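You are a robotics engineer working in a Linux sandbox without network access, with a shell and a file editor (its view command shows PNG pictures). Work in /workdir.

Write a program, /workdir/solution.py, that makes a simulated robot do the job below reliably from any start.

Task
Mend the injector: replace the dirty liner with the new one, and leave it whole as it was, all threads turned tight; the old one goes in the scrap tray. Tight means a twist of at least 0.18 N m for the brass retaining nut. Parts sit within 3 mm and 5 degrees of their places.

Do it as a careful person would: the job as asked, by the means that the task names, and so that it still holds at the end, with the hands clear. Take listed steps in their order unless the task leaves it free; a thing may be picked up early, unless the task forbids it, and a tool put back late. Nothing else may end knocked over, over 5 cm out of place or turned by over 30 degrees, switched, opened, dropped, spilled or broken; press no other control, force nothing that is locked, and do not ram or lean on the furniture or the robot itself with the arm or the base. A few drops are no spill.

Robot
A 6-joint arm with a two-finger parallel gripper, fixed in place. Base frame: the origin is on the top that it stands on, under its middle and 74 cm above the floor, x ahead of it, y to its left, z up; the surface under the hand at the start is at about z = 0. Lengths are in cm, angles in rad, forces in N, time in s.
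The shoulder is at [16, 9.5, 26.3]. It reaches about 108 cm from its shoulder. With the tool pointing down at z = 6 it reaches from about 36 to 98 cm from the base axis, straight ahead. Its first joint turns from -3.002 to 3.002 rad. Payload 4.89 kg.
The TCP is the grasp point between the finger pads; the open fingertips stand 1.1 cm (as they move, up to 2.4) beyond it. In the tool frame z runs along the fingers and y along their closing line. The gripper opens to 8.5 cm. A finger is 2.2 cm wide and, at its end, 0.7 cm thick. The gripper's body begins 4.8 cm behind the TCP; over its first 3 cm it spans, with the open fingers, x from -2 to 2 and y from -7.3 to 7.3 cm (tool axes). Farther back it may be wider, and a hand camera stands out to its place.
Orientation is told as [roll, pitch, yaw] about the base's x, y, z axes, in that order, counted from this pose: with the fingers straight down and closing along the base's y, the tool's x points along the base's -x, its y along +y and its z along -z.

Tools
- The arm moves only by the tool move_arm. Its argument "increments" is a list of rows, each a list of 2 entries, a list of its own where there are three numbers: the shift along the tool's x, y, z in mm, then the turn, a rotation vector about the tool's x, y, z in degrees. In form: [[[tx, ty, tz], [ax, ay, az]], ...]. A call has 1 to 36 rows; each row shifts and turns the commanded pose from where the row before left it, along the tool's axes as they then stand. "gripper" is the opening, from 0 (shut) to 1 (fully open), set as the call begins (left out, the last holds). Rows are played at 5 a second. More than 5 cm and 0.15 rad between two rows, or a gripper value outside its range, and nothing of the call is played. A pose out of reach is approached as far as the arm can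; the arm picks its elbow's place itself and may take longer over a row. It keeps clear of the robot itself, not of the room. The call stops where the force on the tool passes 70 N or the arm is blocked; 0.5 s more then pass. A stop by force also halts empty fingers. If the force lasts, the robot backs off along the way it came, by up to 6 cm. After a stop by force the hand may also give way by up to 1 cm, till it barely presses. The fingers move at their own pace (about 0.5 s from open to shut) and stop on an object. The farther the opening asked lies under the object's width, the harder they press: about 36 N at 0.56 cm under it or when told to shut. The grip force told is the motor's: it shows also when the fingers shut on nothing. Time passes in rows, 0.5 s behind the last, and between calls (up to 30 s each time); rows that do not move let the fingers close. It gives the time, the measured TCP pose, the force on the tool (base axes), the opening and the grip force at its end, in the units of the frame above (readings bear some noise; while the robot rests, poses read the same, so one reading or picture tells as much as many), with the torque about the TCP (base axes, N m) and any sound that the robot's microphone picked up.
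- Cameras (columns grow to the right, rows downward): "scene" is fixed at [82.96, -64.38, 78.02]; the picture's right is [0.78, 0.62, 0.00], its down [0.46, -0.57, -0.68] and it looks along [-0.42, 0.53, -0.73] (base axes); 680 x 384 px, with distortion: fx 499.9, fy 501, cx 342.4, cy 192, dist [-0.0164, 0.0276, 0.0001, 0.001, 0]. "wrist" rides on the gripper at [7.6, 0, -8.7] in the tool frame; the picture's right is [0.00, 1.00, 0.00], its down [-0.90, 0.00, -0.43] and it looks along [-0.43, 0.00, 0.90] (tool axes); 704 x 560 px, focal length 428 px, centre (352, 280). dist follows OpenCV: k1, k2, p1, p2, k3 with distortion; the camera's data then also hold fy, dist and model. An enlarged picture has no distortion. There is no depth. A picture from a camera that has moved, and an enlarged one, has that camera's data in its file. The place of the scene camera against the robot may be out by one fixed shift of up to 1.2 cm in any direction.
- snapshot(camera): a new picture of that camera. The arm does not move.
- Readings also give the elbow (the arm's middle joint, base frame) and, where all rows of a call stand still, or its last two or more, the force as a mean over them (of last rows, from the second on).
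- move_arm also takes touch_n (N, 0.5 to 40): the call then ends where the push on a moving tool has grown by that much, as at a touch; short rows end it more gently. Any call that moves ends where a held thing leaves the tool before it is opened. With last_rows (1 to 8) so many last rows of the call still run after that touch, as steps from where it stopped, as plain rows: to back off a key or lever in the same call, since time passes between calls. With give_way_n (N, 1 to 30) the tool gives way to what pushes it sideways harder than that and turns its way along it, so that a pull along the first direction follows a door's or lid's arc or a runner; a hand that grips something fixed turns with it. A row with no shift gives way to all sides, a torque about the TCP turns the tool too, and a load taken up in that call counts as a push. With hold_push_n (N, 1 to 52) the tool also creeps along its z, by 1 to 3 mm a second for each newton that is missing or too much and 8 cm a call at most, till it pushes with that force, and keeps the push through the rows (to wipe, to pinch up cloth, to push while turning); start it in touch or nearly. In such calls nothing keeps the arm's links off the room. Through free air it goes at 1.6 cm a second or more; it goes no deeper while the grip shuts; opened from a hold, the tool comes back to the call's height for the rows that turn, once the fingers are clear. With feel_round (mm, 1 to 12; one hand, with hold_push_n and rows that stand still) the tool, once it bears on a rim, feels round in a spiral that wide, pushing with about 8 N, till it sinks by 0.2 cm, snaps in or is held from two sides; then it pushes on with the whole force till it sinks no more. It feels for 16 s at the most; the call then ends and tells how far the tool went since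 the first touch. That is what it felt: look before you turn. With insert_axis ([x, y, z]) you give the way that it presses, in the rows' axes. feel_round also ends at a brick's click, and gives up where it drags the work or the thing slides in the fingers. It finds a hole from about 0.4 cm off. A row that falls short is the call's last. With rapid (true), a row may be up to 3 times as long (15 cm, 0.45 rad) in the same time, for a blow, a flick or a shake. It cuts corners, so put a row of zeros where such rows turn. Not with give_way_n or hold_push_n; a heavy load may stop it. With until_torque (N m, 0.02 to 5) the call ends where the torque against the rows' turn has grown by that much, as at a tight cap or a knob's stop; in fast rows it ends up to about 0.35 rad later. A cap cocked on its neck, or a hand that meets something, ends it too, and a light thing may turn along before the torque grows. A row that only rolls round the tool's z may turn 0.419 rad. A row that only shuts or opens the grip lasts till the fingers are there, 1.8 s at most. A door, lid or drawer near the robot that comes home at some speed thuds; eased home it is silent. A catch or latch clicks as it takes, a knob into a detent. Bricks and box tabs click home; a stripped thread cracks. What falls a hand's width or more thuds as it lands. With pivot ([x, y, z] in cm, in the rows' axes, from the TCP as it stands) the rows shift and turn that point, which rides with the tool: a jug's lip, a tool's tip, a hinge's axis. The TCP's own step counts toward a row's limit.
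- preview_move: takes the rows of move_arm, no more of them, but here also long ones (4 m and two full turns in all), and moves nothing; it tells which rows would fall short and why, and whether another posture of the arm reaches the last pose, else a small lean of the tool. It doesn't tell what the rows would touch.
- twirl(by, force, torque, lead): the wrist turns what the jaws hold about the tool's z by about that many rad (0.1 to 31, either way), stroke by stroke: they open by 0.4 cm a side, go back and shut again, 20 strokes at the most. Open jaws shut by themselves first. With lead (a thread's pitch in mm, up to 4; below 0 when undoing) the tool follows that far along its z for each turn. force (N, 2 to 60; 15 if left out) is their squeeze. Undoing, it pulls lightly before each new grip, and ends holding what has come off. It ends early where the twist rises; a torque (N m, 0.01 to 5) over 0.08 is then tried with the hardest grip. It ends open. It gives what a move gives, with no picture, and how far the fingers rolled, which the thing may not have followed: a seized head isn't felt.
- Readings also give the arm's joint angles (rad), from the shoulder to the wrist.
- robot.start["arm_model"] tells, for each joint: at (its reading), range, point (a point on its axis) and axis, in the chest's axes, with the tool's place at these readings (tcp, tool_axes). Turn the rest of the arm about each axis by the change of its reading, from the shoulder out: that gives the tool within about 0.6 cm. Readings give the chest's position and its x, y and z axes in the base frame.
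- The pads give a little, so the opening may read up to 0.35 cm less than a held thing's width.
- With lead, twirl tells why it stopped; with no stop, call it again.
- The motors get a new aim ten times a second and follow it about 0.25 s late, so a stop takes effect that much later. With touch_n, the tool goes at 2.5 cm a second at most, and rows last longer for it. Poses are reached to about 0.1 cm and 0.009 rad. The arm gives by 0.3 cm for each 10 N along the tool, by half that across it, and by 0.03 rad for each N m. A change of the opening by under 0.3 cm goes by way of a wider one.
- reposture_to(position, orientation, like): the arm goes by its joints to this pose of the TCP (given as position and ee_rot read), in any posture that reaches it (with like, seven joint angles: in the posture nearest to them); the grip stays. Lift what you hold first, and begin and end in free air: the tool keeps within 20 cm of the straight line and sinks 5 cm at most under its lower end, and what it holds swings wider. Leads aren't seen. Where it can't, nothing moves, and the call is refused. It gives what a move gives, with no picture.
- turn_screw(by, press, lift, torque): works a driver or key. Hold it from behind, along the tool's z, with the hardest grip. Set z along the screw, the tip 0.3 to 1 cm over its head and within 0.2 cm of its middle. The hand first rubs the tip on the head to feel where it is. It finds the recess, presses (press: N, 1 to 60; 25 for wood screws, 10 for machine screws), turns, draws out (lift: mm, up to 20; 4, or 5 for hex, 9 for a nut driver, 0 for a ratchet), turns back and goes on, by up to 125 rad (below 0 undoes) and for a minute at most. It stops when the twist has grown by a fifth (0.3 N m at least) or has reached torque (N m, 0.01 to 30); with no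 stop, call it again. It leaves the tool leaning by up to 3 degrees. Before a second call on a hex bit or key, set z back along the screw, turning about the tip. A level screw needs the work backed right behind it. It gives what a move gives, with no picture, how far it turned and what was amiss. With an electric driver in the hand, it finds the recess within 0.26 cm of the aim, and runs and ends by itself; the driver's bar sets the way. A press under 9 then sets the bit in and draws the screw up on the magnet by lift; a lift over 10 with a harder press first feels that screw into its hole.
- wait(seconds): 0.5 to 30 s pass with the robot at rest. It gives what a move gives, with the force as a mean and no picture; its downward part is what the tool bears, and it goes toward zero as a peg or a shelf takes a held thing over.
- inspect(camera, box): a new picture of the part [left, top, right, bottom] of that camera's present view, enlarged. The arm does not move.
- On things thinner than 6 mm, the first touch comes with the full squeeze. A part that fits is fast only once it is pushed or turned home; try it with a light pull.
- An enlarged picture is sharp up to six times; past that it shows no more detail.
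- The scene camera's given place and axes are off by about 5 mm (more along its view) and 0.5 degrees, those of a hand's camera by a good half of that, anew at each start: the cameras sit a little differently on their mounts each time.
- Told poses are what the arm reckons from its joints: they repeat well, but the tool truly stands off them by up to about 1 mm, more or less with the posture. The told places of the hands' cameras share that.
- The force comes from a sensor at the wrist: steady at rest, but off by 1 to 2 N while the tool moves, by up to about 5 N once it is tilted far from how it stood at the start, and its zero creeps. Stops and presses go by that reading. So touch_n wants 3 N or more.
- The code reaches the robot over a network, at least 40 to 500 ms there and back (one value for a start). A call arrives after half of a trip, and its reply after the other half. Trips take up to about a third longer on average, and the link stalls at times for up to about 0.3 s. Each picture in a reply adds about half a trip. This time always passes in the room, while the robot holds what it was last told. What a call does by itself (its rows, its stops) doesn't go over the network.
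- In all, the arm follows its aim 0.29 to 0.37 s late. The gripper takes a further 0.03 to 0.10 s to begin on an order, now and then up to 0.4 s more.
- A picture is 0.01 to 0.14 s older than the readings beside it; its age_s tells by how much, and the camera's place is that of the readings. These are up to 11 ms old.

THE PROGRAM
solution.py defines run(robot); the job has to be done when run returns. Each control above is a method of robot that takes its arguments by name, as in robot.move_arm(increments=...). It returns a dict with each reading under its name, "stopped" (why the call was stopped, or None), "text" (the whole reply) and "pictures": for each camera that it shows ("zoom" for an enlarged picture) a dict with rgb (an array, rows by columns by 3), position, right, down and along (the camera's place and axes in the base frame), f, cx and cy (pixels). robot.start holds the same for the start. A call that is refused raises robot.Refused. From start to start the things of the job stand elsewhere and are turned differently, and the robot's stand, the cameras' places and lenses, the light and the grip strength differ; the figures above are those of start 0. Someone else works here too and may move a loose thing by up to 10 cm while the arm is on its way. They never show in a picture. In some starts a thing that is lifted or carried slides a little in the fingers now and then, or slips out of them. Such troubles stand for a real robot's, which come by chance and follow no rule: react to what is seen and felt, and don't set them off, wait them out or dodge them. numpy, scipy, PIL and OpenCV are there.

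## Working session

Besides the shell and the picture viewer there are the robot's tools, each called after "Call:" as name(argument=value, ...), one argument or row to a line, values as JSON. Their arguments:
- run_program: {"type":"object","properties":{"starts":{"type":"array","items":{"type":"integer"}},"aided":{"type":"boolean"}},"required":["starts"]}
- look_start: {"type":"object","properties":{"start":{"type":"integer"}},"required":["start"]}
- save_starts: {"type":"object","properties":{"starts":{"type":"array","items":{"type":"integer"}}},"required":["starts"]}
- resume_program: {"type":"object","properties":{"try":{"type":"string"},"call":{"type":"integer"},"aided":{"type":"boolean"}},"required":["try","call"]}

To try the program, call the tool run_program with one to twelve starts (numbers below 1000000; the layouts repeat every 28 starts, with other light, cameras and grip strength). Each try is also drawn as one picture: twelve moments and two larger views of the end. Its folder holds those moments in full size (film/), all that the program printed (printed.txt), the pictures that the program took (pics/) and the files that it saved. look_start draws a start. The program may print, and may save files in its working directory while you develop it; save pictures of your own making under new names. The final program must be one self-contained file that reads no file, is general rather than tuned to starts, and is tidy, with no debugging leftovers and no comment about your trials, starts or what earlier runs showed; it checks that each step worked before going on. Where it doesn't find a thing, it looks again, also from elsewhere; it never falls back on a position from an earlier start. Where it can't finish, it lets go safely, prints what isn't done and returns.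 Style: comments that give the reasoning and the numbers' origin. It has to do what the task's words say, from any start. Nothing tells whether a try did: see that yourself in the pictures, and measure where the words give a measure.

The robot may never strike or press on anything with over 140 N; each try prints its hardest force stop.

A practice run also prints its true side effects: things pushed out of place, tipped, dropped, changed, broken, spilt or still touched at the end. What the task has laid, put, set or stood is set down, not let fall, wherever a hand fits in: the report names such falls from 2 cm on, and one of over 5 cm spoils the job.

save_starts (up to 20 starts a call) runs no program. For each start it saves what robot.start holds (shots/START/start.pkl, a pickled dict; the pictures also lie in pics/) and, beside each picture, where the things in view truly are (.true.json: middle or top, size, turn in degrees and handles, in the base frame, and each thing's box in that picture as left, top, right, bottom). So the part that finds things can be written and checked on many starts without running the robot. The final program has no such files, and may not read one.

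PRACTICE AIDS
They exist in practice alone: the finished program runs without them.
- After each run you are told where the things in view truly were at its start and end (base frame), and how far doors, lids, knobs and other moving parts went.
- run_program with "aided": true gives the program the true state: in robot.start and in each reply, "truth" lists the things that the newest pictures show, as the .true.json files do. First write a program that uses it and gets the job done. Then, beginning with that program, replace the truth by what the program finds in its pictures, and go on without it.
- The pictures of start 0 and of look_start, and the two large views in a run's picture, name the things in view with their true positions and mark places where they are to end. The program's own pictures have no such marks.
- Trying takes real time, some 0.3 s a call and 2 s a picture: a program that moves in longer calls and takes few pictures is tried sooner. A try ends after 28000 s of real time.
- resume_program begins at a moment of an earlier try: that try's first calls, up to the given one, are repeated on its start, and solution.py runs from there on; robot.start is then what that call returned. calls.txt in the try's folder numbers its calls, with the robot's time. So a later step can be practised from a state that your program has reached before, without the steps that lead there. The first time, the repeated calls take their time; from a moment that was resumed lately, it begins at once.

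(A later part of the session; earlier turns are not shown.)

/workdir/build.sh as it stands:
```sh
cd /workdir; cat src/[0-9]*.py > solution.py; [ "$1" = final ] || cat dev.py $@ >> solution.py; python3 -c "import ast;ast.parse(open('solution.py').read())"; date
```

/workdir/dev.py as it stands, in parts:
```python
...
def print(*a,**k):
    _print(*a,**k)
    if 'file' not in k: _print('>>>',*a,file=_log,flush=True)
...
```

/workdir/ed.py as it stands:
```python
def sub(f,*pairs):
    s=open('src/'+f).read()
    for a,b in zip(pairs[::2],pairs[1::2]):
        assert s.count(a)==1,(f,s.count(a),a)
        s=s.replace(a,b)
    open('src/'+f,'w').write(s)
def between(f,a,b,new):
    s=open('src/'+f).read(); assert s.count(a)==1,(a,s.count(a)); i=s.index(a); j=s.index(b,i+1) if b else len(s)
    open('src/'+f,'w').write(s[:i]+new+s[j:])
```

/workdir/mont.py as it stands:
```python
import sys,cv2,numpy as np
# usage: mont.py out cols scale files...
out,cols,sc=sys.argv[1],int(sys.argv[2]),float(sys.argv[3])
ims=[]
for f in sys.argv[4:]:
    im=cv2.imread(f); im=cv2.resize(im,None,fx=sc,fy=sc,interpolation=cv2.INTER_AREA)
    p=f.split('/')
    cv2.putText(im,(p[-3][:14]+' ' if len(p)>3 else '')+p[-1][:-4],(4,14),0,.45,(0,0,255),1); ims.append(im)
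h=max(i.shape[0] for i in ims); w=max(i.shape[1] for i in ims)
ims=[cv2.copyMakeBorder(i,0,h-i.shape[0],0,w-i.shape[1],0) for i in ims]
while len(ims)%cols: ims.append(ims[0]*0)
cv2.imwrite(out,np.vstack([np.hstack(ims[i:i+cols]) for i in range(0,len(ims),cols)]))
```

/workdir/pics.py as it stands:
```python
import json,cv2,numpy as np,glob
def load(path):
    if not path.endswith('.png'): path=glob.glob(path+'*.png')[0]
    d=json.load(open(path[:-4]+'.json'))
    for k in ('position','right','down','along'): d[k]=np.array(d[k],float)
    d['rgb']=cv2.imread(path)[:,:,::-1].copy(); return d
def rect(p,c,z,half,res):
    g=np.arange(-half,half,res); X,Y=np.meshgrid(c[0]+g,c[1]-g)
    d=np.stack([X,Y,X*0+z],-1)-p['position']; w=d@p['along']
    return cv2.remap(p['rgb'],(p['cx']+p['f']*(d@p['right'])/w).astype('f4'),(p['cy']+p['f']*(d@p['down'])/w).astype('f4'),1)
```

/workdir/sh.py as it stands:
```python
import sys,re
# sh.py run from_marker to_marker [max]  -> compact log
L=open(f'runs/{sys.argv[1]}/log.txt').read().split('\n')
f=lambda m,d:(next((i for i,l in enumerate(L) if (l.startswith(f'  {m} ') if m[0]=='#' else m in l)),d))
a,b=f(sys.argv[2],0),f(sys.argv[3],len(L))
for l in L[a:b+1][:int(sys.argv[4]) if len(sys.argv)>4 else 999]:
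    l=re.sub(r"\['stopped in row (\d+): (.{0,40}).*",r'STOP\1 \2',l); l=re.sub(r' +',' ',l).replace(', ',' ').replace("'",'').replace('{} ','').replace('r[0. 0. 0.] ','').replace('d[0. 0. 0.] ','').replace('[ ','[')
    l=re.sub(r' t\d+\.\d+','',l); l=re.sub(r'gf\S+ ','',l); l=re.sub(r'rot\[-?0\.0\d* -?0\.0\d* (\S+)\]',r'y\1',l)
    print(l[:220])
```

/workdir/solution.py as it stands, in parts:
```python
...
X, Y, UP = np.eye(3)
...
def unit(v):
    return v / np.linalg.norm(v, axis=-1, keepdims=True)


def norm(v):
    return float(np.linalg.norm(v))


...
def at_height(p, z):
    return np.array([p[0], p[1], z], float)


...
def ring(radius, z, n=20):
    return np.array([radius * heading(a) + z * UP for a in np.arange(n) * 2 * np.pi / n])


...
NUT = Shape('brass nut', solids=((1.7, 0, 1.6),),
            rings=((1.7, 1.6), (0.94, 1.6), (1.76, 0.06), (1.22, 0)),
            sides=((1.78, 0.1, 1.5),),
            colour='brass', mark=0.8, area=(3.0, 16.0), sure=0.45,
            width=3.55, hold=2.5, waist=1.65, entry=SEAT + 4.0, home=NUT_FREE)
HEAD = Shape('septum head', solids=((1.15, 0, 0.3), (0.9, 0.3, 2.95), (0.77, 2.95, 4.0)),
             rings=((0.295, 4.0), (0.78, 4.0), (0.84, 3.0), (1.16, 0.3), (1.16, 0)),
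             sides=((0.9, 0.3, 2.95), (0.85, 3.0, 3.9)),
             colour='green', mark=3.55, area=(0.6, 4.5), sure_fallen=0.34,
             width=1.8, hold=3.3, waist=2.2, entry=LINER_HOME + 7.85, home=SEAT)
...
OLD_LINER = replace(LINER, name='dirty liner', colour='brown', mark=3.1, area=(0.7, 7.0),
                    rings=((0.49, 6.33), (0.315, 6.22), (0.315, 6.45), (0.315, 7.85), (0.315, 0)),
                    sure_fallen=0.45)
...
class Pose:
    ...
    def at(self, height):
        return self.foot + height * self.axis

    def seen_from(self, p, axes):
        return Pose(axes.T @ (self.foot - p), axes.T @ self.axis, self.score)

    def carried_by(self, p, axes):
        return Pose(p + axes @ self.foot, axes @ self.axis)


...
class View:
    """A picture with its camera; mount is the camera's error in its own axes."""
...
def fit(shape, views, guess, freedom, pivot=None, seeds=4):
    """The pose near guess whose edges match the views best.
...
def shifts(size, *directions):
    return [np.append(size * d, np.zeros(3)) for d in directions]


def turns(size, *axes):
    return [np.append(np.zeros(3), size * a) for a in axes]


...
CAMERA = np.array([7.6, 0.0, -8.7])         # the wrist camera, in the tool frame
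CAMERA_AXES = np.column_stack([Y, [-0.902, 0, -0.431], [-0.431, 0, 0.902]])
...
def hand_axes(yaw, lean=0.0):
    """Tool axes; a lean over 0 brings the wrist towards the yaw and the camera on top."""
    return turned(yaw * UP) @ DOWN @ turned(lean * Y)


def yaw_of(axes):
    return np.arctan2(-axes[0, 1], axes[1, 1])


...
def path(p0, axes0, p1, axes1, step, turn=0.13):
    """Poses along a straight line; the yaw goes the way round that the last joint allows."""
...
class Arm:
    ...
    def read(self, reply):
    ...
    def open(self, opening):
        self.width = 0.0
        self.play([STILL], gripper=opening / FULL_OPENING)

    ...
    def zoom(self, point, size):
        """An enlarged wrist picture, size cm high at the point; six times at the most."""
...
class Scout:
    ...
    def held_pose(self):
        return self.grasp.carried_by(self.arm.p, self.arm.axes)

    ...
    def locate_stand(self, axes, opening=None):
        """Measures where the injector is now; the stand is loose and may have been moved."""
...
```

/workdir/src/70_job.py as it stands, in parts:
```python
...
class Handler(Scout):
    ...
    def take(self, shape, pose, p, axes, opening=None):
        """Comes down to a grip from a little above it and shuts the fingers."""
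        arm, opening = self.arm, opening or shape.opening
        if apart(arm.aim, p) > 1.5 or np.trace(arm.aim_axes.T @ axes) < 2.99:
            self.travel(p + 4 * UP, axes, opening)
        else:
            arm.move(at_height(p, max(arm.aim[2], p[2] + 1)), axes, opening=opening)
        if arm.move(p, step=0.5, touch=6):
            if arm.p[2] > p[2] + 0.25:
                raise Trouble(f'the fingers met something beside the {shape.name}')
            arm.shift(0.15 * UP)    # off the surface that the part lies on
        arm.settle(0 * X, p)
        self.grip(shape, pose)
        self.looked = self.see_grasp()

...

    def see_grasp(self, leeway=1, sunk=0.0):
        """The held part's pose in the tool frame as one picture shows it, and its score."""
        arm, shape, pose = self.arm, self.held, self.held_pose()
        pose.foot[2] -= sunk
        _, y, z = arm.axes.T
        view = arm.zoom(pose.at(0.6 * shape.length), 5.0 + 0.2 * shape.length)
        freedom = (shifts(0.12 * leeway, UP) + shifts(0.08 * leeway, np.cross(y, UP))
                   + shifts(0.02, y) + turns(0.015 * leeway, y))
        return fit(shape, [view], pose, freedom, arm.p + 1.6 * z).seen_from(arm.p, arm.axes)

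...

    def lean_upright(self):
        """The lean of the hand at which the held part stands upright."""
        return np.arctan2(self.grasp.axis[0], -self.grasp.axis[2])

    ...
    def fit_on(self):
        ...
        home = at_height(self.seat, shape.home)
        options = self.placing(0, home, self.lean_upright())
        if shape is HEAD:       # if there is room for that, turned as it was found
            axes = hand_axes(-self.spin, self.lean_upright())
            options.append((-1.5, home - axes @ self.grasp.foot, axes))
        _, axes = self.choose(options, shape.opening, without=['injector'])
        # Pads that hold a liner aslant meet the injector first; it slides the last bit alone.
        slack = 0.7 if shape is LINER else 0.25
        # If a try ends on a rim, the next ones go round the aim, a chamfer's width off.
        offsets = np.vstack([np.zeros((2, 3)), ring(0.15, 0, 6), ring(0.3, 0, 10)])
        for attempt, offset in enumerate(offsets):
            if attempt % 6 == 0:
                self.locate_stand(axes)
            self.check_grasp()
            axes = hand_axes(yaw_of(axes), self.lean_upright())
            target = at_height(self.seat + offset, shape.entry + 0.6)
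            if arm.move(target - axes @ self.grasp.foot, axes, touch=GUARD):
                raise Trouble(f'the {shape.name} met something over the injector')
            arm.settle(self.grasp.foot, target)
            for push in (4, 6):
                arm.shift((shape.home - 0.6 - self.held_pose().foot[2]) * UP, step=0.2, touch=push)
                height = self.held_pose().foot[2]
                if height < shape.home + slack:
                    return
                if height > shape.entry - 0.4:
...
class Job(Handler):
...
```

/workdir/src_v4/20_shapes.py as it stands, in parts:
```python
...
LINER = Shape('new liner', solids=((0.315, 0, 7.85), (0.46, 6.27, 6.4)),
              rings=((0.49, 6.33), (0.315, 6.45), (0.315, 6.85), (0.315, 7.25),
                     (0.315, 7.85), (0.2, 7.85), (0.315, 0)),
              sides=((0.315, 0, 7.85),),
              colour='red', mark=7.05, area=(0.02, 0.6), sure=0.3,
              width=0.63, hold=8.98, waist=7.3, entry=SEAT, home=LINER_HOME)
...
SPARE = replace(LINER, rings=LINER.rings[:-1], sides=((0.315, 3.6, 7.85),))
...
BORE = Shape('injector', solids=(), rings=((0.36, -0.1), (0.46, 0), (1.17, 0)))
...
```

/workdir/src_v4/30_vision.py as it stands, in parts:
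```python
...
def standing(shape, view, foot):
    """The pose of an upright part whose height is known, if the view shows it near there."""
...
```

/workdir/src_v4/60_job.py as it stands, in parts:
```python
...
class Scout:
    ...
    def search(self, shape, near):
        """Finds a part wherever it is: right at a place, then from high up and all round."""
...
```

View /workdir/my/a.png

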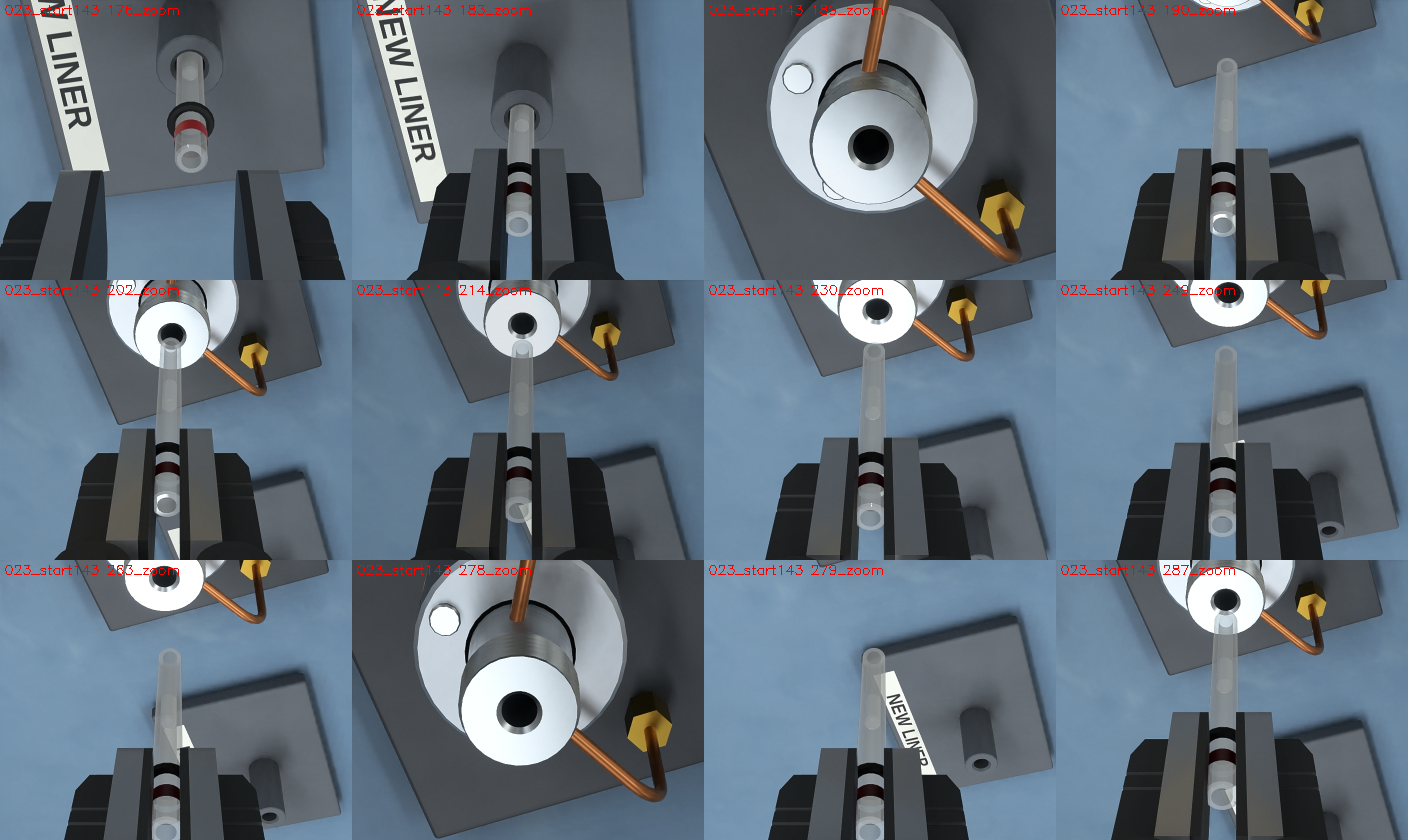

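```bash
cd /workdir
cat > stop.py <<'EOF'

# ---------------- stop early (practice only)
class _Stop(BaseException): pass
_cg=Job.check_grasp; _cnt=[0]
def _cg2(j):
    if j.held is LINER:
        _cnt[0]+=1
        if _cnt[0]>5: raise _Stop()
    return _cg(j)
Job.check_grasp=_cg2
def _rh(j): raise _Stop()
Job.refit_head=_rh
_run3=run
def run(robot):
    try: _run3(robot)
    except _Stop: pass
EOF
sh build.sh stop.py
```

```text
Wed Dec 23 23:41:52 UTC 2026
```

Call:
run_program(
  starts=[143],
  aided=true,
)

```text
start 143: the program ran to its end; ended at 240 s after 173 calls; force stops 0; side effects: none; picture: runs/024_start143/film.png
truly, at the start (base frame, cm): new liner middle [24.4, 62.0, 4.9], turned 90.0 degrees; septum head middle [24.0, 44.0, 10.6], turned 90.0 degrees; green septum cap middle [24.0, 44.0, 12.3], turned 90.0 degrees; brass retaining nut middle [24.0, 44.0, 9.1], turned 90.0 degrees; inj scrap top [20.4, 23.8, 0.4], turned 116.0 degrees; injector leaflet middle [1.5, 65.7, 13.3], turned 90.0 degrees
truly, at the end (base frame, cm): new liner middle [23.9, 44.0, 6.5], turned 80.0 degrees; septum head middle [35.0, 35.5, 1.8], turned 74.0 degrees; green septum cap middle [35.0, 35.5, 3.5], turned 74.0 degrees; brass retaining nut middle [35.0, 44.5, 0.8], turned -128.0 degrees; dirty liner middle [20.5, 23.9, 0.8], turned -5.0 degrees; inj scrap top [20.4, 23.8, 0.4], turned 116.0 degrees; injector stand middle [23.9, 43.9, 4.4], turned 91.0 degrees; liner board middle [25.0, 62.0, 2.2], turned 90.0 degrees; scrap tray middle [20.4, 23.8, 1.2], turned 116.0 degrees; injector leaflet middle [1.5, 65.7, 13.3], turned 90.0 degrees; teal t-shirt middle [-5.8, 25.9, 5.4], its own corners (two of the hem, then the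 upper outer ends) [[-8.8, 17.7, 0.6], [-7.0, 21.1, 0.5], [-1.1, 18.2, 3.0], [-1.1, 18.5, 0.5]], the middle of its top edge [-6.2, 28.4, 9.6], 11% lying open; white laundry tub middle [-6.0, 27.0, 3.8], turned 90.0 degrees
```

```bash
cd /workdir && python3 sh.py 024_start143 "=== scrap_liner" "=== insert_liner" 70; grep -n "mounting\|calibrate" runs/024_start143/log.txt | cut -c1-250
```

```text
=== scrap_liner -> None 
 #142 n1 d[30.1 0. -26.2] p[21.14 31.58 12.66] rot[-0.005 0.853 1.484] F[0.7 -1.9 -0.8] Tz-0.08 gap2.21 j6 -0.34 
 #143 n8 d[-260.5 -1.2 -142.6] r[-2. -49. 4.] {gripper: 0.262} p[24.79 61.92 13.19] y1.415 F[-0.4 -0.4 -1.0] Tz0.01 gap2.21 j6 -0.346 
 #144 inspect
 fit new liner Pose([24.39 61.93 1. ],[0. 0. 1.],0.61) guess [24.34 61.66 1. ] TRUE new liner [24.4 62.0 4.9] tilt 0 yaw 90.0
 #146 n1 d[1. 4.6 0. ] r[0. 0. -1.] {gripper: 0.262} p[24.33 61.98 13.23] y1.423 F[0.0 -0.2 -0.2] Tz-0.01 gap2.21 j6 -0.347 
 #147 n7 d[0. 0. 32.4] {touch_n: 6} p[24.32 61.98 10.07] y1.423 F[-0.7 0.0 0.1] Tz0.02 gap2.21 j6 -0.347 
 #148 n1 d[0.3 -0.5 0. ] p[24.37 61.83 10.06] y1.423 F[-0.3 0.1 0.2] Tz0.01 gap2.21 j6 -0.349 
 #149 n1 d[-0.7 0. 0. ] p[24.44 61.95 9.97] y1.423 F[-0.5 -0.1 -0.1] Tz0.01 gap2.21 j6 -0.349 
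 #150 n1 d[0.2 0.4 0. ] p[24.36 61.96 10.08] y1.423 F[-0.4 -0.3 0.3] Tz0.0 gap2.21 j6 -0.347 
 #151 n2 {gripper: 0.0} p[24.36 61.96 10.03] y1.423 F[-0.37 -0.31 1.13] Tz0.0 gap0.65 j6 -0.347 
grip -> None new liner grasp [-0.011 0. 9.03 ] [0.004 0. -1. ]
 #152 inspect
 fit new liner Pose([24.37 61.94 0.96],[-0. -0. 1.],0.39) guess [24.37 61.93 1. ] TRUE new liner [24.4 62.0 4.9] tilt 0 yaw 90.0
see_grasp new liner [-0.021 0.01 9.074] [0.006 -0. -1. ] 0.39
 #153 n8 d[0. 0. -39.] {touch_n: 7} p[24.28 61.91 13.93] y1.423 F[-0.7 -0.4 -0.4] Tz-0.02 gap0.65 j6 -0.347 
 #156 n2 d[0. 0. -51.5] p[24.32 62.01 19.13] y1.423 F[0.4 -0.4 -0.3] Tz0.02 gap0.65 j6 -0.347 
 #157 n4 d[152.2 -37.1 -7.8] r[-0. 0. 10.] p[24.72 46.25 19.92] y1.248 F[0.1 0.4 -0.1] Tz0.0 gap0.65 j6 -0.333 
 #158 inspect
 fit injector Pose([23.89 43.9 8.8 ],[0. 0. 1.],0.72) guess [23.93 43.89 8.8 ] TRUE injector stand [23.9 43.9 4.4] tilt 0 yaw 91.0
 #159 inspect
 fit new liner Pose([24.74 46.29 10.81],[0. -0.01 1. ],0.50) guess [24.69 46.24 10.89] TRUE new liner [24.8 46.3 14.8] tilt 0 yaw 80.0
see_grasp new liner [-0.08 -0.03 9.112] [0.01 -0. -1. ] 0.5
check_grasp -> None new liner grasp [-0.011 0. 9.03 ] [0.004 0. -1. ]
 #160 n1 d[25. 0.4 14.1] {touch_n: 10.0} p[23.98 43.91 18.53] y1.248 F[0.3 0.3 0.5] Tz0.01 gap0.65 j6 -0.353 
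 #161 n1 d[0.2 0.4 0. ] r[-0. 0. -0.] p[23.94 43.87 18.55] y1.248 F[-0.6 0.3 0.2] Tz0.0 gap0.65 j6 -0.353 
 #162 n1 d[-0.2 0.2 -0. ] p[23.83 43.9 18.53] y1.248 F[-0.2 -0.2 -0.1] Tz0.0 gap0.65 j6 -0.351 
 #163 n1 d[-0.3 -0.6 -0. ] p[23.97 43.95 18.53] y1.248 F[0.0 -0.1 -0.2] Tz0.02 gap0.65 j6 -0.353 
 #164 n1 d[0.4 0.2 0. ] r[-0. 0. -0.] p[23.93 43.86 18.55] y1.248 F[0.0 -0.1 0.1] Tz0.01 gap0.65 j6 -0.353 
 #165 n1 d[-0.3 0.2 -0. ] p[23.93 43.86 18.54] y1.248 F[0.4 0.1 0.1] Tz0.0 gap0.65 j6 -0.353 
 #166 n1 d[-0.3 0.2 -0. ] r[-0. 0. -0.] p[23.9 44.0 18.53] y1.248 F[-0.5 -0.4 -0.4] Tz0.01 gap0.65 j6 -0.351 
 #167 n36 d[-0.3 0. 71.1] {touch_n: 4} p[23.92 43.95 11.62] y1.248 F[-0.6 0.2 0.6] Tz0.02 gap0.65 j6 -0.351 STOP36 the force on the tool changed by as much
 #168 n2 p[23.92 43.95 11.62] y1.248 F[-0.61 0.33 0.18] Tz0.02 gap0.65 j6 -0.351 
 #169 n1 {gripper: 0.262} p[23.92 43.95 11.61] y1.248 F[-0.64 0.32 0.03] Tz0.02 gap2.21 j6 -0.351 
 #170 n1 d[0.1 0. -30. ] p[23.86 43.88 14.63] y1.248 F[-0.2 0.3 0.0] Tz0.02 gap2.21 j6 -0.353 
 #172 n1 d[0.9 -0.6 -2. ] r[0. -0. -0.] {touch_n: 10.0} p[23.88 43.87 14.81] y1.248 F[-0.2 0.0 -0.3] Tz0.0 gap2.21 j6 -0.353 
 #173 inspect
 fit injector Pose([23.88 43.87 8.8 ],[0. 0. 1.],0.66) guess [23.78 43.64 8.8 ] TRUE injector stand [23.9 43.9 4.4] tilt 0 yaw 91.0
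sits -> True 
=== insert_liner -> None 
20:mounting -> ([ 0.2   0.05 -0.44  0.    0.    0.  ],[23.95 43.95  8.8 ],1.46) 
27:mounting -> ([ 0.2   0.01 -0.42  0.    0.    0.  ],[23.96 43.95  8.8 ],1.99) 
28:calibrate -> None mount [ 0.2014  0.0076 -0.4198  0.0005  0.0006  0.    ] seat [23.96 43.95  8.8 ]
```

```bash
cd /workdir && sh build.sh final >/dev/null && cat > g1.py <<'EOF'
import sys,glob,numpy as np,cv2
sys.path.insert(0,'/workdir')
import solution as S
from solution import *
from pics import load
np.set_printoptions(precision=3,suppress=True)
P='runs/023_start143/pics/'
mount=np.array([0.2014,0.0076,-0.4198,0.0005,0.0006,0.])
def tool(d):
    A=np.column_stack([d['right'],d['down'],d['along']])@np.linalg.inv(CAMERA_AXES)
    u,_,vt=np.linalg.svd(A); A=u@vt
    return d['position']-A@CAMERA,A
def see(d,grasp,leeway,seeds=4):
    p,A=tool(d); v=View(d,mount); pose=grasp.carried_by(p,A); _,y,z=A.T
    fr=(shifts(0.12*leeway,UP)+shifts(0.08*leeway,np.cross(y,UP))+shifts(0.02,y)+turns(0.015*leeway,y))
    return fit(LINER,[v],pose,fr,p+1.6*z,seeds).seen_from(p,A)
if __name__=='__main__':
    g0=Pose(np.array([0,0,9.03]),np.array([0,0,-1.]))
    ref=see(load(P+'183_zoom.png'),g0,1); print(ref)
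    for n in (190,202,214,230,249,263,279,287,298,312,361,459,550,633,727,976,1243,1432,1480,1495):
        d=load(P+f'{n:03d}_zoom.png'); p,A=tool(d)
        a=see(d,ref,0.3); b=see(d,g0,3)
        print(n,p,'tight',a.foot,a.axis,round(a.score,2),'wide',b.foot,b.axis,round(b.score,2))
EOF
python3 g1.py
python3 - <<'EOF'
import glob,re
for f in sorted(glob.glob('/workdir/runs/02[12]_*/log.txt')):
    t=open(f).read()
    def seg(a,b): 
        i=t.find('=== '+a); j=t.find('=== '+b); return t[i:j]
    print(f[14:26],[seg(a,b).count('check_grasp ->') for a,b in (('scrap_liner','insert_liner'),('insert_liner','refit_head'),('refit_head','refit_nut'))],end=' | ')
EOF
```

```text
Pose(foot=array([-0.077, -0.021,  8.993]), axis=array([-0.001, -0.   , -1.   ]), score=np.float64(0.35642528914050325))
190 [24.637 46.182 19.837] tight [-0.134  0.018  9.008] [ 0.004 -0.    -1.   ] 0.43 wide [-0.076  0.016  8.842] [ 0.013 -0.    -1.   ] 0.44
202 [23.909 43.897 18.482] tight [-0.113 -0.001  9.001] [ 0.003  0.    -1.   ] 0.47 wide [0.228 0.016 9.392] [-0.086  0.    -0.996] 0.48
214 [23.722 43.453 18.806] tight [-0.09   0.009  8.988] [ 0. -0. -1.] 0.42 wide [-0.046  0.011  8.864] [ 0.007  0.    -1.   ] 0.42
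230 [23.633 42.976 19.111] tight [-0.102 -0.005  8.992] [ 0.002 -0.    -1.   ] 0.43 wide [-0.083  0.001  8.856] [ 0.012  0.    -1.   ] 0.44
249 [23.523 42.508 19.329] tight [-0.113 -0.006  8.994] [ 0.003 -0.    -1.   ] 0.42 wide [-0.078  0.002  8.875] [ 0.01 -0.   -1.  ] 0.43
263 [23.195 42.505 19.884] tight [-0.119 -0.001  9.002] [ 0.004 -0.    -1.   ] 0.43 wide [-0.104  0.001  8.94 ] [ 0.007 -0.    -1.   ] 0.43
279 [24.247 44.814 21.254] tight [-0.12 -0.    9.  ] [ 0.004 -0.    -1.   ] 0.44 wide [-0.102  0.001  8.937] [ 0.008  0.    -1.   ] 0.45
287 [23.467 42.494 19.889] tight [-0.075  0.003  8.991] [-0.002 -0.    -1.   ] 0.43 wide [0.363 0.01  9.506] [-0.119 -0.    -0.993] 0.41
298 [23.498 42.243 19.711] tight [-0.088 -0.021  9.009] [-0. -0. -1.] 0.34 wide [-0.303  0.056  8.94 ] [ 0.037  0.    -0.999] 0.37
312 [23.632 42.481 19.471] tight [-0.071  0.005  9.007] [-0.002 -0.    -1.   ] 0.37 wide [-0.261  0.014  8.841] [ 0.039  0.    -0.999] 0.41
361 [24.309 45.061 21.382] tight [-0.119 -0.03   8.966] [ 0.001 -0.    -1.   ] 0.35 wide [-0.845 -0.033  9.038] [ 0.101  0.    -0.995] 0.39
459 [24.427 44.471 21.915] tight [-0.1   -0.006  9.047] [ 0.003 -0.    -1.   ] 0.29 wide [-0.752  0.002  8.869] [ 0.103 -0.    -0.995] 0.45
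550 [24.962 44.905 21.418] tight [-0.134 -0.024  8.972] [ 0.003 -0.    -1.   ] 0.29 wide [-0.913 -0.003  8.921] [ 0.12   0.    -0.993] 0.4
633 [25.194 45.136 21.309] tight [-0.145 -0.031  8.949] [ 0.003 -0.    -1.   ] 0.25 wide [-1.652 -0.018  9.212] [ 0.19  -0.    -0.982] 0.38
727 [25.93  44.559 21.506] tight [-0.153 -0.028  9.038] [ 0.005 -0.    -1.   ] 0.26 wide [-1.526 -0.004  8.975] [ 0.194  0.    -0.981] 0.39
976 [25.668 42.558 21.572] tight [-0.022 -0.036  9.062] [-0.003 -0.    -1.   ] 0.27 wide [-0.846 -0.028  9.274] [ 0.061 -0.    -0.998] 0.32
1243 [24.245 41.36  21.444] tight [-0.046 -0.029  9.059] [ 0.001 -0.    -1.   ] 0.27 wide [-1.298 -0.017 10.145] [ 0.041  0.    -0.999] 0.32
1432 [24.365 41.483 21.424] tight [-0.085 -0.036  9.   ] [-0.001 -0.    -1.   ] 0.27 wide [-0.581 -0.034  9.104] [ 0.028 -0.    -1.   ] 0.29
1480 [23.327 46.523 21.524] tight [-0.137 -0.02   9.033] [ 0.004  0.    -1.   ] 0.28 wide [-0.486 -0.034  9.245] [ 0.  0. -1.] 0.35
1495 [23.786 43.983 20.174] tight [-0.101 -0.031  9.009] [ 0. -0. -1.] 0.28 wide [-1.579 -0.018 10.47 ] [ 0.082 -0.    -0.997] 0.36
021_start112 [1, 1, 1] | 021_start113 [1, 1, 1] | 021_start114 [1, 1, 1] | 021_start115 [1, 1, 1] | 021_start116 [1, 1, 1] | 021_start117 [1, 1, 5] | 021_start118 [1, 1, 1] | 021_start119 [1, 1, 1] | 021_start120 [1, 1, 1] | 021_start121 [1, 1, 1] | 021_start122 [1, 1, 1] | 021_start123 [1, 1, 7] | 022_start124 [1, 1, 1] | 022_start125 [1, 1, 1] | 022_start126 [1, 1, 1] | 022_start127 [1, 1, 1] | 022_start128 [1, 1, 1] | 022_start129 [1, 1, 1] | 022_start130 [1, 1, 1] | 022_start131 [1, 1, 1] | 022_start132 [1, 1, 1] | 022_start133 [1, 1, 5] | 022_start134 [1, 1, 1] | 022_start135 [1, 1, 1] | 
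```

```bash
cd /workdir && cat > g2.py <<'EOF'
import glob,re,numpy as np
np.set_printoptions(precision=3,suppress=True)
num=lambda s:np.array([float(x) for x in re.findall(r'-?\d+\.?\d*(?:e-?\d+)?',s)])
for f in sorted(glob.glob('/workdir/runs/02[124]_*/log.txt')):
    t=open(f).read(); s=t[t.find('=== scrap_liner'):t.find('=== insert_liner')].split('\n')
    g=num(next(l for l in s if l.startswith('grip ->')).split('grasp')[1])
    sees=[num(l[len('see_grasp new liner'):]) for l in s if l.startswith('see_grasp')]
    seat=num([l for l in s if 'fit injector' in l][0].split('Pose(')[1])[:3]
    k=next(i for i,l in enumerate(s) if "'touch_n': 4" in l)
    P=lambda l:num(re.search(r' p\[(.*?)\]',l).group(1)); F=lambda l:num(re.search(r' F\[(.*?)\]',l).group(1)); yaw=num(re.search(r'rot\[(.*?)\]',s[k]).group(1))[2]
    R=np.array([[-np.cos(yaw),-np.sin(yaw)],[-np.sin(yaw),np.cos(yaw)]])
    d=lambda v:np.array([v[0]+0.43*(v[2]-g[2])-g[0],v[1]])
    print(f[14:26],'g',g[:3],'seen-g',d(sees[0]),d(sees[1]),'settle',R@(P(s[k-1])-seat)[:2]+g[:2],'end',R@(P(s[k])-seat)[:2]+g[:2],'F',R@F(s[k+1])[:2])
EOF
python3 g2.py; cat > g3.py <<'EOF'
from g1 import *
v=View(load(P+'176_zoom.png'),mount); L=standing(SPARE,v,np.array([24.34,61.66,1.])); p,A=tool(load(P+'183_zoom.png')); print(L,p,L.seen_from(p,A))
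print(standing(BORE,View(load(P+'189_zoom.png'),mount),np.array([23.9,43.9,8.8])))
EOF
python3 g3.py; cat slides.py | head -20; python3 slides.py 2>/dev/null | tail -30
```

```text
021_start112 g [0.006 0.    9.02 ] seen-g [0.088 0.004] [-0.044  0.019] settle [0.043 0.045] end [0.019 0.018] F [ 1.093 -0.544]
021_start113 g [0.039 0.    8.97 ] seen-g [ 0.12  -0.048] [-0.074 -0.052] settle [-0.046  0.037] end [0.008 0.041] F [ 0.223 -0.07 ]
021_start114 g [0.014 0.    8.91 ] seen-g [-0.08  -0.024] [ 0.005 -0.019] settle [0.064 0.003] end [0.022 0.041] F [ 0.185 -0.069]
021_start115 g [0.021 0.    9.09 ] seen-g [0.081 0.024] [-0.065  0.024] settle [ 0.088 -0.053] end [ 0.034 -0.057] F [0.707 0.591]
021_start116 g [-0.007  0.     9.03 ] seen-g [0.11  0.043] [-0.011  0.002] settle [ 0.062 -0.045] end [ 0.013 -0.022] F [-0.292 -0.392]
021_start117 g [0.052 0.    9.05 ] seen-g [0.037 0.054] [-0.004  0.114] settle [ 0.014 -0.014] end [ 0.031 -0.029] F [ 1.117 -0.433]
021_start118 g [0.053 0.    9.169] seen-g [-0.    -0.029] [-0.073 -0.04 ] settle [ 0.008 -0.112] end [ 0.016 -0.051] F [-0.251  0.067]
021_start119 g [0.009 0.    9.03 ] seen-g [ 0.043 -0.018] [-0.045 -0.023] settle [ 0.053 -0.023] end [ 0.053 -0.023] F [-0.553 -0.173]
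021_start120 g [-0.066  0.     9.09 ] seen-g [ 0.006 -0.022] [-0.061 -0.047] settle [-0.047  0.005] end [-0.04   0.059] F [ 0.336 -0.055]
021_start121 g [-0.015  0.     9.02 ] seen-g [-0.018  0.023] [-0.079  0.03 ] settle [-0.008  0.007] end [-0.015  0.   ] F [ 0.299 -0.454]
021_start122 g [-0.002  0.     9.02 ] seen-g [-0.026  0.025] [-0.003  0.021] settle [0.042 0.031] end [-0.013  0.019] F [0.5   1.035]
021_start123 g [0.008 0.    9.369] seen-g [-0.006  0.05 ] [-0.078 -0.021] settle [ 0.081 -0.2  ] end [ 0.024 -0.07 ] F [ 0.418 -0.14 ]
022_start124 g [0.019 0.    8.94 ] seen-g [ 0.033 -0.018] [-0.041 -0.02 ] settle [-0.002  0.023] end [-0.031 -0.011] F [-0.161  0.366]
022_start125 g [-0.025  0.     9.13 ] seen-g [0.05  0.061] [-0.052  0.019] settle [-0.086 -0.039] end [-0.026 -0.04 ] F [0.138 0.307]
022_start126 g [0.009 0.    9.06 ] seen-g [ 0.116 -0.016] [-0.047  0.002] settle [ 0.046 -0.04 ] end [ 0.018 -0.027] F [ 0.334 -0.414]
022_start127 g [-0.133  0.     9.318] seen-g [0.062 0.013] [ 0.01  -0.022] settle [-0.234 -0.027] end [-0.123  0.01 ] F [ 0.053 -0.822]
022_start128 g [0.016 0.    9.01 ] seen-g [0.038 0.062] [-0.081  0.016] settle [ 0.016 -0.072] end [ 0.052 -0.036] F [ 0.161 -0.205]
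022_start129 g [-0.028  0.     9.02 ] seen-g [0.084 0.01 ] [-0.054  0.032] settle [ 0.022 -0.004] end [-0.007  0.008] F [0.504 0.113]
022_start130 g [0.056 0.    9.189] seen-g [-0.038  0.039] [-0.066  0.015] settle [ 0.024 -0.107] end [ 0.06  -0.058] F [ 0.339 -0.171]
022_start131 g [-0.029  0.     8.96 ] seen-g [0.012 0.01 ] [-0.082  0.008] settle [-0.079 -0.027] end [-0.021 -0.044] F [-0.261  0.526]
022_start132 g [-0.003  0.     9.07 ] seen-g [ 0.094 -0.022] [-0.102  0.011] settle [0.004 0.012] end [0.087 0.011] F [-0.549  0.363]
022_start133 g [0.04 0.   8.99] seen-g [ 0.043 -0.075] [-0.061 -0.004] settle [-0.031  0.011] end [0.001 0.037] F [ 0.192 -0.01 ]
022_start134 g [-0.029  0.     9.11 ] seen-g [0.09  0.013] [-0.062  0.007] settle [-0.019 -0.003] end [-0.054 -0.014] F [-0.097 -0.129]
022_start135 g [-0.048  0.     8.92 ] seen-g [0.033 0.033] [-0.019  0.1  ] settle [-0.113  0.043] end [-0.085  0.02 ] F [-0.397 -0.614]
024_start143 g [-0.011  0.     9.03 ] seen-g [0.009 0.01 ] [-0.034 -0.03 ] settle [-0.109  0.022] end [-0.068 -0.013] F [-0.119  0.683]
Pose(foot=array([24.361, 61.89 ,  1.   ]), axis=array([0., 0., 1.]), score=np.float64(0.6072675413705945)) [24.359 61.81   9.984] Pose(foot=array([-0.088,  0.027,  8.984]), axis=array([ 0.001, -0.002, -1.   ]), score=np.float64(0.6072675413705945))
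Pose(foot=array([23.881, 43.938,  8.8  ]), axis=array([0., 0., 1.]), score=np.float64(0.7197693631395156))
import sys,re,glob,numpy as np
for d in sorted(glob.glob(f'runs/{sys.argv[1]}_*')):
    out=[]; prev=None; tries=0
    for l in open(d+'/log.txt'):
        if l.startswith('grip ->'): prev=None if 'nut' not in l else prev
        m=re.match(r'see_grasp (\w+ \w+) \[(.*?)\] \[(.*?)\] ([\d.]+)',l)
        if m:
            f,a=np.array(m[2].split(),float),np.array(m[3].split(),float); Ln={'nut':1.6,'head':4,'liner':7.85}[m[1].split()[1]]
            if prev and prev[0]==m[1] and not fresh:
                mv=[np.cross(f+z*a-prev[1]-z*prev[2],(lambda v:v/np.linalg.norm(v))(prev[1]+z*prev[2]-[7.6,0,-8.7]))[1] for z in (0,Ln)]
                out.append(f"{m[1].split()[1]}({mv[0]:+.2f} {mv[1]:+.2f} s{m[4]})")
            else: prev=(m[1],f,a)
            fresh=False
        if l.startswith('grip ->'): fresh=True
    print(d[5:],' '.join(out))
```

```bash
cd /workdir && P=runs/023_start143/pics; python3 mont.py my/a.png 4 0.5 $P/{287,298,312,361,459,633,976,1432,1480,1495,1507,1519}_zoom.png; cat > g4.py <<'EOF'
from g1 import *
def see2(d,grasp,sx,sz,tilt,seeds=4):
    p,A=tool(d); v=View(d,mount); pose=grasp.carried_by(p,A); _,y,z=A.T
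    fr=(shifts(sz,pose.axis)+shifts(sx,np.cross(y,pose.axis))+shifts(0.02,y)+turns(tilt,y))
    return fit(LINER,[v],pose,fr,p+1.6*z,seeds).seen_from(p,A)
g0=Pose(np.array([-0.088,0,8.984]),np.array([0,0,-1.]))
for n in (190,202,214,287,298,312,361,459,550,633,727,807,976,1243,1432,1480,1495,1507):
    d=load(P+f'{n:03d}_zoom.png')
    a=see2(d,g0,0.03,0.04,0.005); b=see2(d,g0,0.04,0.36,0.1); c=see2(d,g0,0.24,0.36,0.1)
    print(n,round(a.score,2),'2dof',b.foot[[0,2]],b.axis[:1],round(b.score,2),'3dof',c.foot[[0,2]],c.axis[:1],round(c.score,2))
EOF
python3 g4.py
```

```text
190 0.44 2dof [-0.124  8.955] [0.008] 0.44 3dof [-0.123  8.965] [0.008] 0.45
202 0.48 2dof [0.34  9.041] [-0.065] 0.46 3dof [0.223 9.412] [-0.087] 0.49
214 0.42 2dof [0.755 9.019] [-0.12] 0.36 3dof [0.599 9.414] [-0.142] 0.38
287 0.44 2dof [0.547 9.005] [-0.088] 0.39 3dof [0.356 9.533] [-0.121] 0.43
298 0.33 2dof [-0.338  9.016] [0.034] 0.37 3dof [-0.272  8.844] [0.042] 0.37
312 0.38 2dof [-0.318  8.989] [0.033] 0.41 3dof [-0.261  8.841] [0.039] 0.41
361 0.34 2dof [-0.842  9.025] [0.102] 0.4 3dof [-0.849  9.042] [0.101] 0.4
459 0.29 2dof [-0.802  8.979] [0.1] 0.41 3dof [-0.751  8.847] [0.105] 0.46
550 0.3 2dof [-0.947  8.985] [0.118] 0.41 3dof [-0.911  8.899] [0.121] 0.41
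633 0.25 2dof [-1.538  8.957] [0.197] 0.42 3dof [-1.536  8.95 ] [0.198] 0.42
727 0.25 2dof [-1.522  8.955] [0.195] 0.42 3dof [-1.498  8.904] [0.196] 0.42
807 0.26 2dof [-1.824  8.911] [0.236] 0.43 3dof [-1.827  8.91 ] [0.236] 0.43
976 0.27 2dof [-2.265  8.841] [0.294] 0.46 3dof [-2.354  9.014] [0.291] 0.46
1243 0.26 2dof [-2.357  8.812] [0.306] 0.43 3dof [-2.47   9.024] [0.302] 0.44
1432 0.26 2dof [-2.97   8.647] [0.389] 0.45 3dof [-3.363  9.344] [0.376] 0.46
1480 0.29 2dof [-0.275  8.789] [0.018] 0.33 3dof [-0.456  9.201] [0.001] 0.35
1495 0.28 2dof [-2.892  8.637] [0.381] 0.49 3dof [-2.994  8.884] [0.373] 0.48
1507 0.26 2dof [-3.255  8.566] [0.424] 0.43 3dof [-3.432  9.011] [0.411] 0.42
```

View /workdir/my/a.png

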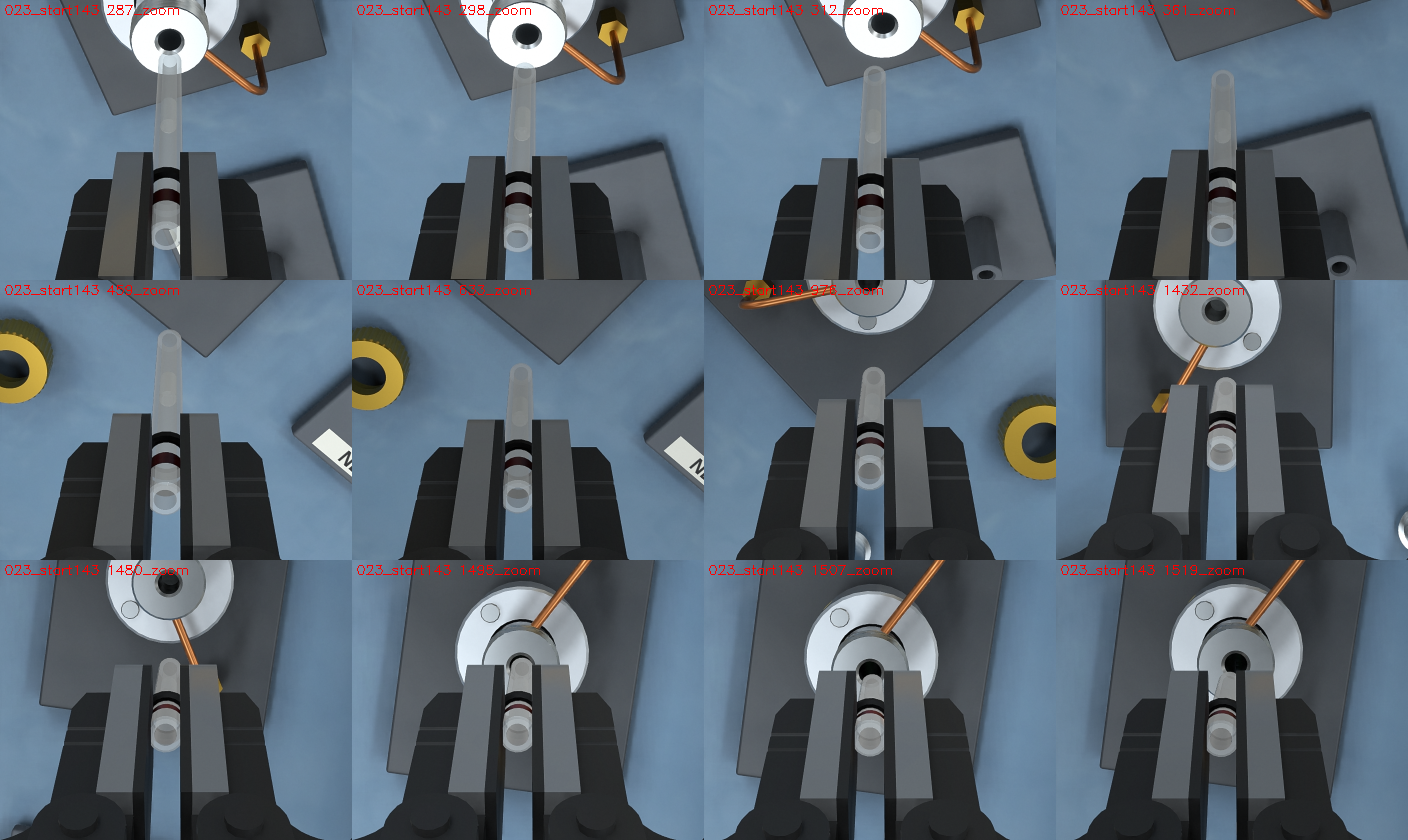

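```bash
cd /workdir && cat > /tmp/e.py <<'EOF'
import sys; sys.path.insert(0,'/workdir')
from ed import *
between('70_job.py',"    def see_grasp(self","    def lean_upright(self",
'''    def view_held(self):
        length = self.held.length
        return self.arm.zoom(self.held_pose().at(0.6 * length), 5.0 + 0.2 * length)

    def fit_grasp(self, view, guess, down, across, turn, sunk=0.0):
        """The held part's pose in the tool frame, free to slide and turn between the pads."""
        arm = self.arm
        pose, (_, y, z) = guess.carried_by(arm.p - sunk * UP, arm.axes), arm.axes.T
        freedom = (shifts(down, UP) + shifts(across, np.cross(y, UP)) + shifts(0.02, y)
                   + turns(turn, y))
        return fit(self.held, [view], pose, freedom, arm.p + 1.6 * z).seen_from(arm.p, arm.axes)

    def note_grasp(self):
        """A first look at the held part, for later ones to be compared with."""
        self.looked = self.fit_grasp(self.view_held(), self.grasp, 0.12, 0.08, 0.005)

    def check_grasp(self):
        """Follows a part that has slid or turned between the pads.

        One picture tells depth poorly, and an edge behind the part may pass for its own.
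        So a new pose counts only if it fits clearly better than the last one, and if the
        part's ends have moved across the line of sight.
        """
        before, view = self.looked, self.view_held()
        still = self.fit_grasp(view, before, 0.04, 0.03, 0.005)
        now = self.fit_grasp(view, before, 0.36, 0.1, 0.08)
        for sunk in (1.2, 2.4):     # the pads cover 3 cm of a part at the most
            if max(now.score, still.score) < 0.75 * before.score:
                lower = self.fit_grasp(view, before, 0.36, 0.1, 0.08, sunk)
                now = max(now, lower, key=lambda pose: pose.score)
        if max(now.score, still.score) < 0.6 * before.score:
            self.arm.pause()
            self.arm.check_hold()
            return
        moves = [norm(np.cross(now.at(z) - before.at(z), unit(before.at(z) - CAMERA))[1:2])
                 for z in (0, self.held.length)]
        if now.score > still.score + 0.02 and max(moves) > 0.18:
            change = X + UP     # the pads leave no play across them
            self.grasp = Pose(self.grasp.foot + change * (now.foot - before.foot),
                              unit(self.grasp.axis + change * (now.axis - before.axis)))
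            self.looked = now

''')
s=open('src/70_job.py').read(); assert s.count("self.looked = self.see_grasp()")==2
open('src/70_job.py','w').write(s.replace("self.looked = self.see_grasp()","self.note_grasp()"))
sub('70_job.py',
"""        # If a try ends on a rim, the next ones go round the aim, a chamfer's width off.
        offsets = np.vstack([np.zeros((2, 3)), ring(0.15, 0, 6), ring(0.3, 0, 10)])
        for attempt, offset in enumerate(offsets):
            if attempt % 6 == 0:
                self.locate_stand(axes)
            self.check_grasp()
            axes = hand_axes(yaw_of(axes), self.lean_upright())
            target = at_height(self.seat + offset, shape.entry + 0.6)
""",
"""        # If a try ends on a rim, the next ones go round the aim by the bore's chamfer of
        # 0.15 cm, mostly along the pads, since across them the part is centred.
        offsets = sorted(product(range(-3, 4), range(-1, 2), [0]), key=lambda o: norm(o * (X + 2 * Y)))
        for attempt, offset in enumerate(offsets[:1] + offsets[:14]):
            if attempt % 3 == 0:
                self.locate_stand(axes)
                self.check_grasp()      # here the bore is not behind the part
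            axes = hand_axes(yaw_of(axes), self.lean_upright())
            target = at_height(self.seat, shape.entry + 0.6) + 0.15 * hand_axes(yaw_of(axes)) @ offset
""")
EOF
python3 /tmp/e.py; sh build.sh final; awk 'length>100' solution.py; grep -n "see_grasp" *.py | grep -v "^g[0-9]\|slides" | cut -c1-160
cat > g5.py <<'EOF'
import sys,glob,re
from g1 import tool
from solution import *
from pics import load
np.set_printoptions(precision=2,suppress=True)
num=lambda s:np.array([float(x) for x in re.findall(r'-?\d+\.?\d*(?:e-?\d+)?',s)])
SH={s.name:s for s in (NUT,HEAD,LINER,OLD_LINER)}
class A:
    def pause(s): s.lostflag=True
    def check_hold(s): pass
for d in sorted(sum((glob.glob(f'runs/{a}*') for a in sys.argv[1:]),[])):
    pics=sorted(glob.glob(d+'/pics/*_zoom.png'),key=lambda f:int(f.split('/')[-1].split('_')[0]))
    j=Job.__new__(Job); j.arm=A(); k=-1; out=[]; fresh=False; first=None
    def setp(i):
        raw=load(pics[i]); j.arm.p,j.arm.axes=tool(raw); v=View(raw,mount); j.view_held=lambda:v
    for l in open(d+'/log.txt'):
        if l.startswith('calibrate'): mount=num(l.split('mount')[1])[:6]
        if re.match(r'  #\d+ inspect',l): k+=1
        if l.startswith('grip ->'):
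            j.held=SH[l[13:].split(' grasp')[0]]; g=num(l.split('grasp')[1]); j.grasp=Pose(g[:3],g[3:]); fresh=True; old=g
        if l.startswith('see_grasp'):
            if fresh: setp(k); j.note_grasp(); fresh=False
            elif first is None: first=k
        if l.startswith('check_grasp'):
            setp(first); first=None; g0=j.grasp; sc=[]; fg=Job.fit_grasp
            j.fit_grasp=lambda *a:(lambda r:(sc.append(r.score),r)[1])(fg(j,*a))
            b=j.looked.score; j.check_grasp(); g=num(l.split('grasp')[2]); del j.fit_grasp
            ch=lambda a,b:'' if norm(a-b)<1e-3 else str((a-b)[[0,2,3,5]])
            n=ch(np.r_[j.grasp.foot,j.grasp.axis],np.r_[g0.foot,g0.axis]); o=ch(g,old); old=g
            if n or o or min(max(sc[:2])/b,1)<0.8: out.append(f'{j.held.name} b{b:.2f} {np.array(sc)} new{n} old{o}')
    print(d[5:],' | '.join(out),flush=True)
EOF
(python3 g5.py 021 > my/g5a.txt 2>&1 & python3 g5.py 022 024 > my/g5b.txt 2>&1; wait); cat my/g5a.txt my/g5b.txt
```

```text
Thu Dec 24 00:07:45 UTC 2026
        offsets = sorted(product(range(-3, 4), range(-1, 2), [0]), key=lambda o: norm(o * (X + 2 * Y)))
            target = at_height(self.seat, shape.entry + 0.6) + 0.15 * hand_axes(yaw_of(axes)) @ offset
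dev.py:51:_sg=Job.see_grasp
dev.py:53:    r=_sg(j,*a); L('see_grasp',j.held.name,np.array2string(r.foot,precision=3),np.array2string(r.axis,precision=3),round(r.score,2)); return r
dev.py:54:Job.see_grasp=_see
t6.py:13:        if m and mount is not None and not L[i+1].startswith('see_grasp') and m[1] in V:
021_start112 
021_start113 
021_start114 
021_start115 
021_start116 
021_start117 septum head b0.46 [0.17 0.43] new[-0.    0.46 -0.01  0.  ] old | septum head b0.43 [0.27 0.43] new[-0.24 -0.34  0.04  0.  ] old
021_start118 septum head b0.51 [0.46 0.48] new old[-0.3   0.09  0.04  0.  ]
021_start119 
021_start120 septum head b0.40 [0.17 0.25 0.36] new[ 0.13  2.46 -0.01  0.  ] old[ 0.23  2.49 -0.04  0.  ]
021_start121 
021_start122 
021_start123 septum head b0.46 [0.48 0.49] new old[-0.27  0.06  0.05  0.  ] | brass nut b0.47 [0.44 0.5 ] new[-0.06 -0.05  0.14  0.1 ] old[-0.23 -0.01  0.09  0.07]
022_start124 
022_start125 
022_start126 
022_start127 septum head b0.46 [0.45 0.47] new old[-0.34  0.12  0.05  0.  ]
022_start128 
022_start129 
022_start130 septum head b0.52 [0.49 0.52] new old[-0.24  0.03  0.04  0.  ]
022_start131 
022_start132 new liner b0.36 [0.45 0.45] new old[-0.17 -0.08  0.02  0.  ]
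022_start133 brass nut b0.48 [0.4  0.43] new[-0.06 -0.15 -0.04 -0.05] old[-0.01 -0.2  -0.05 -0.06]
022_start134 
022_start135 
024_start143 
```

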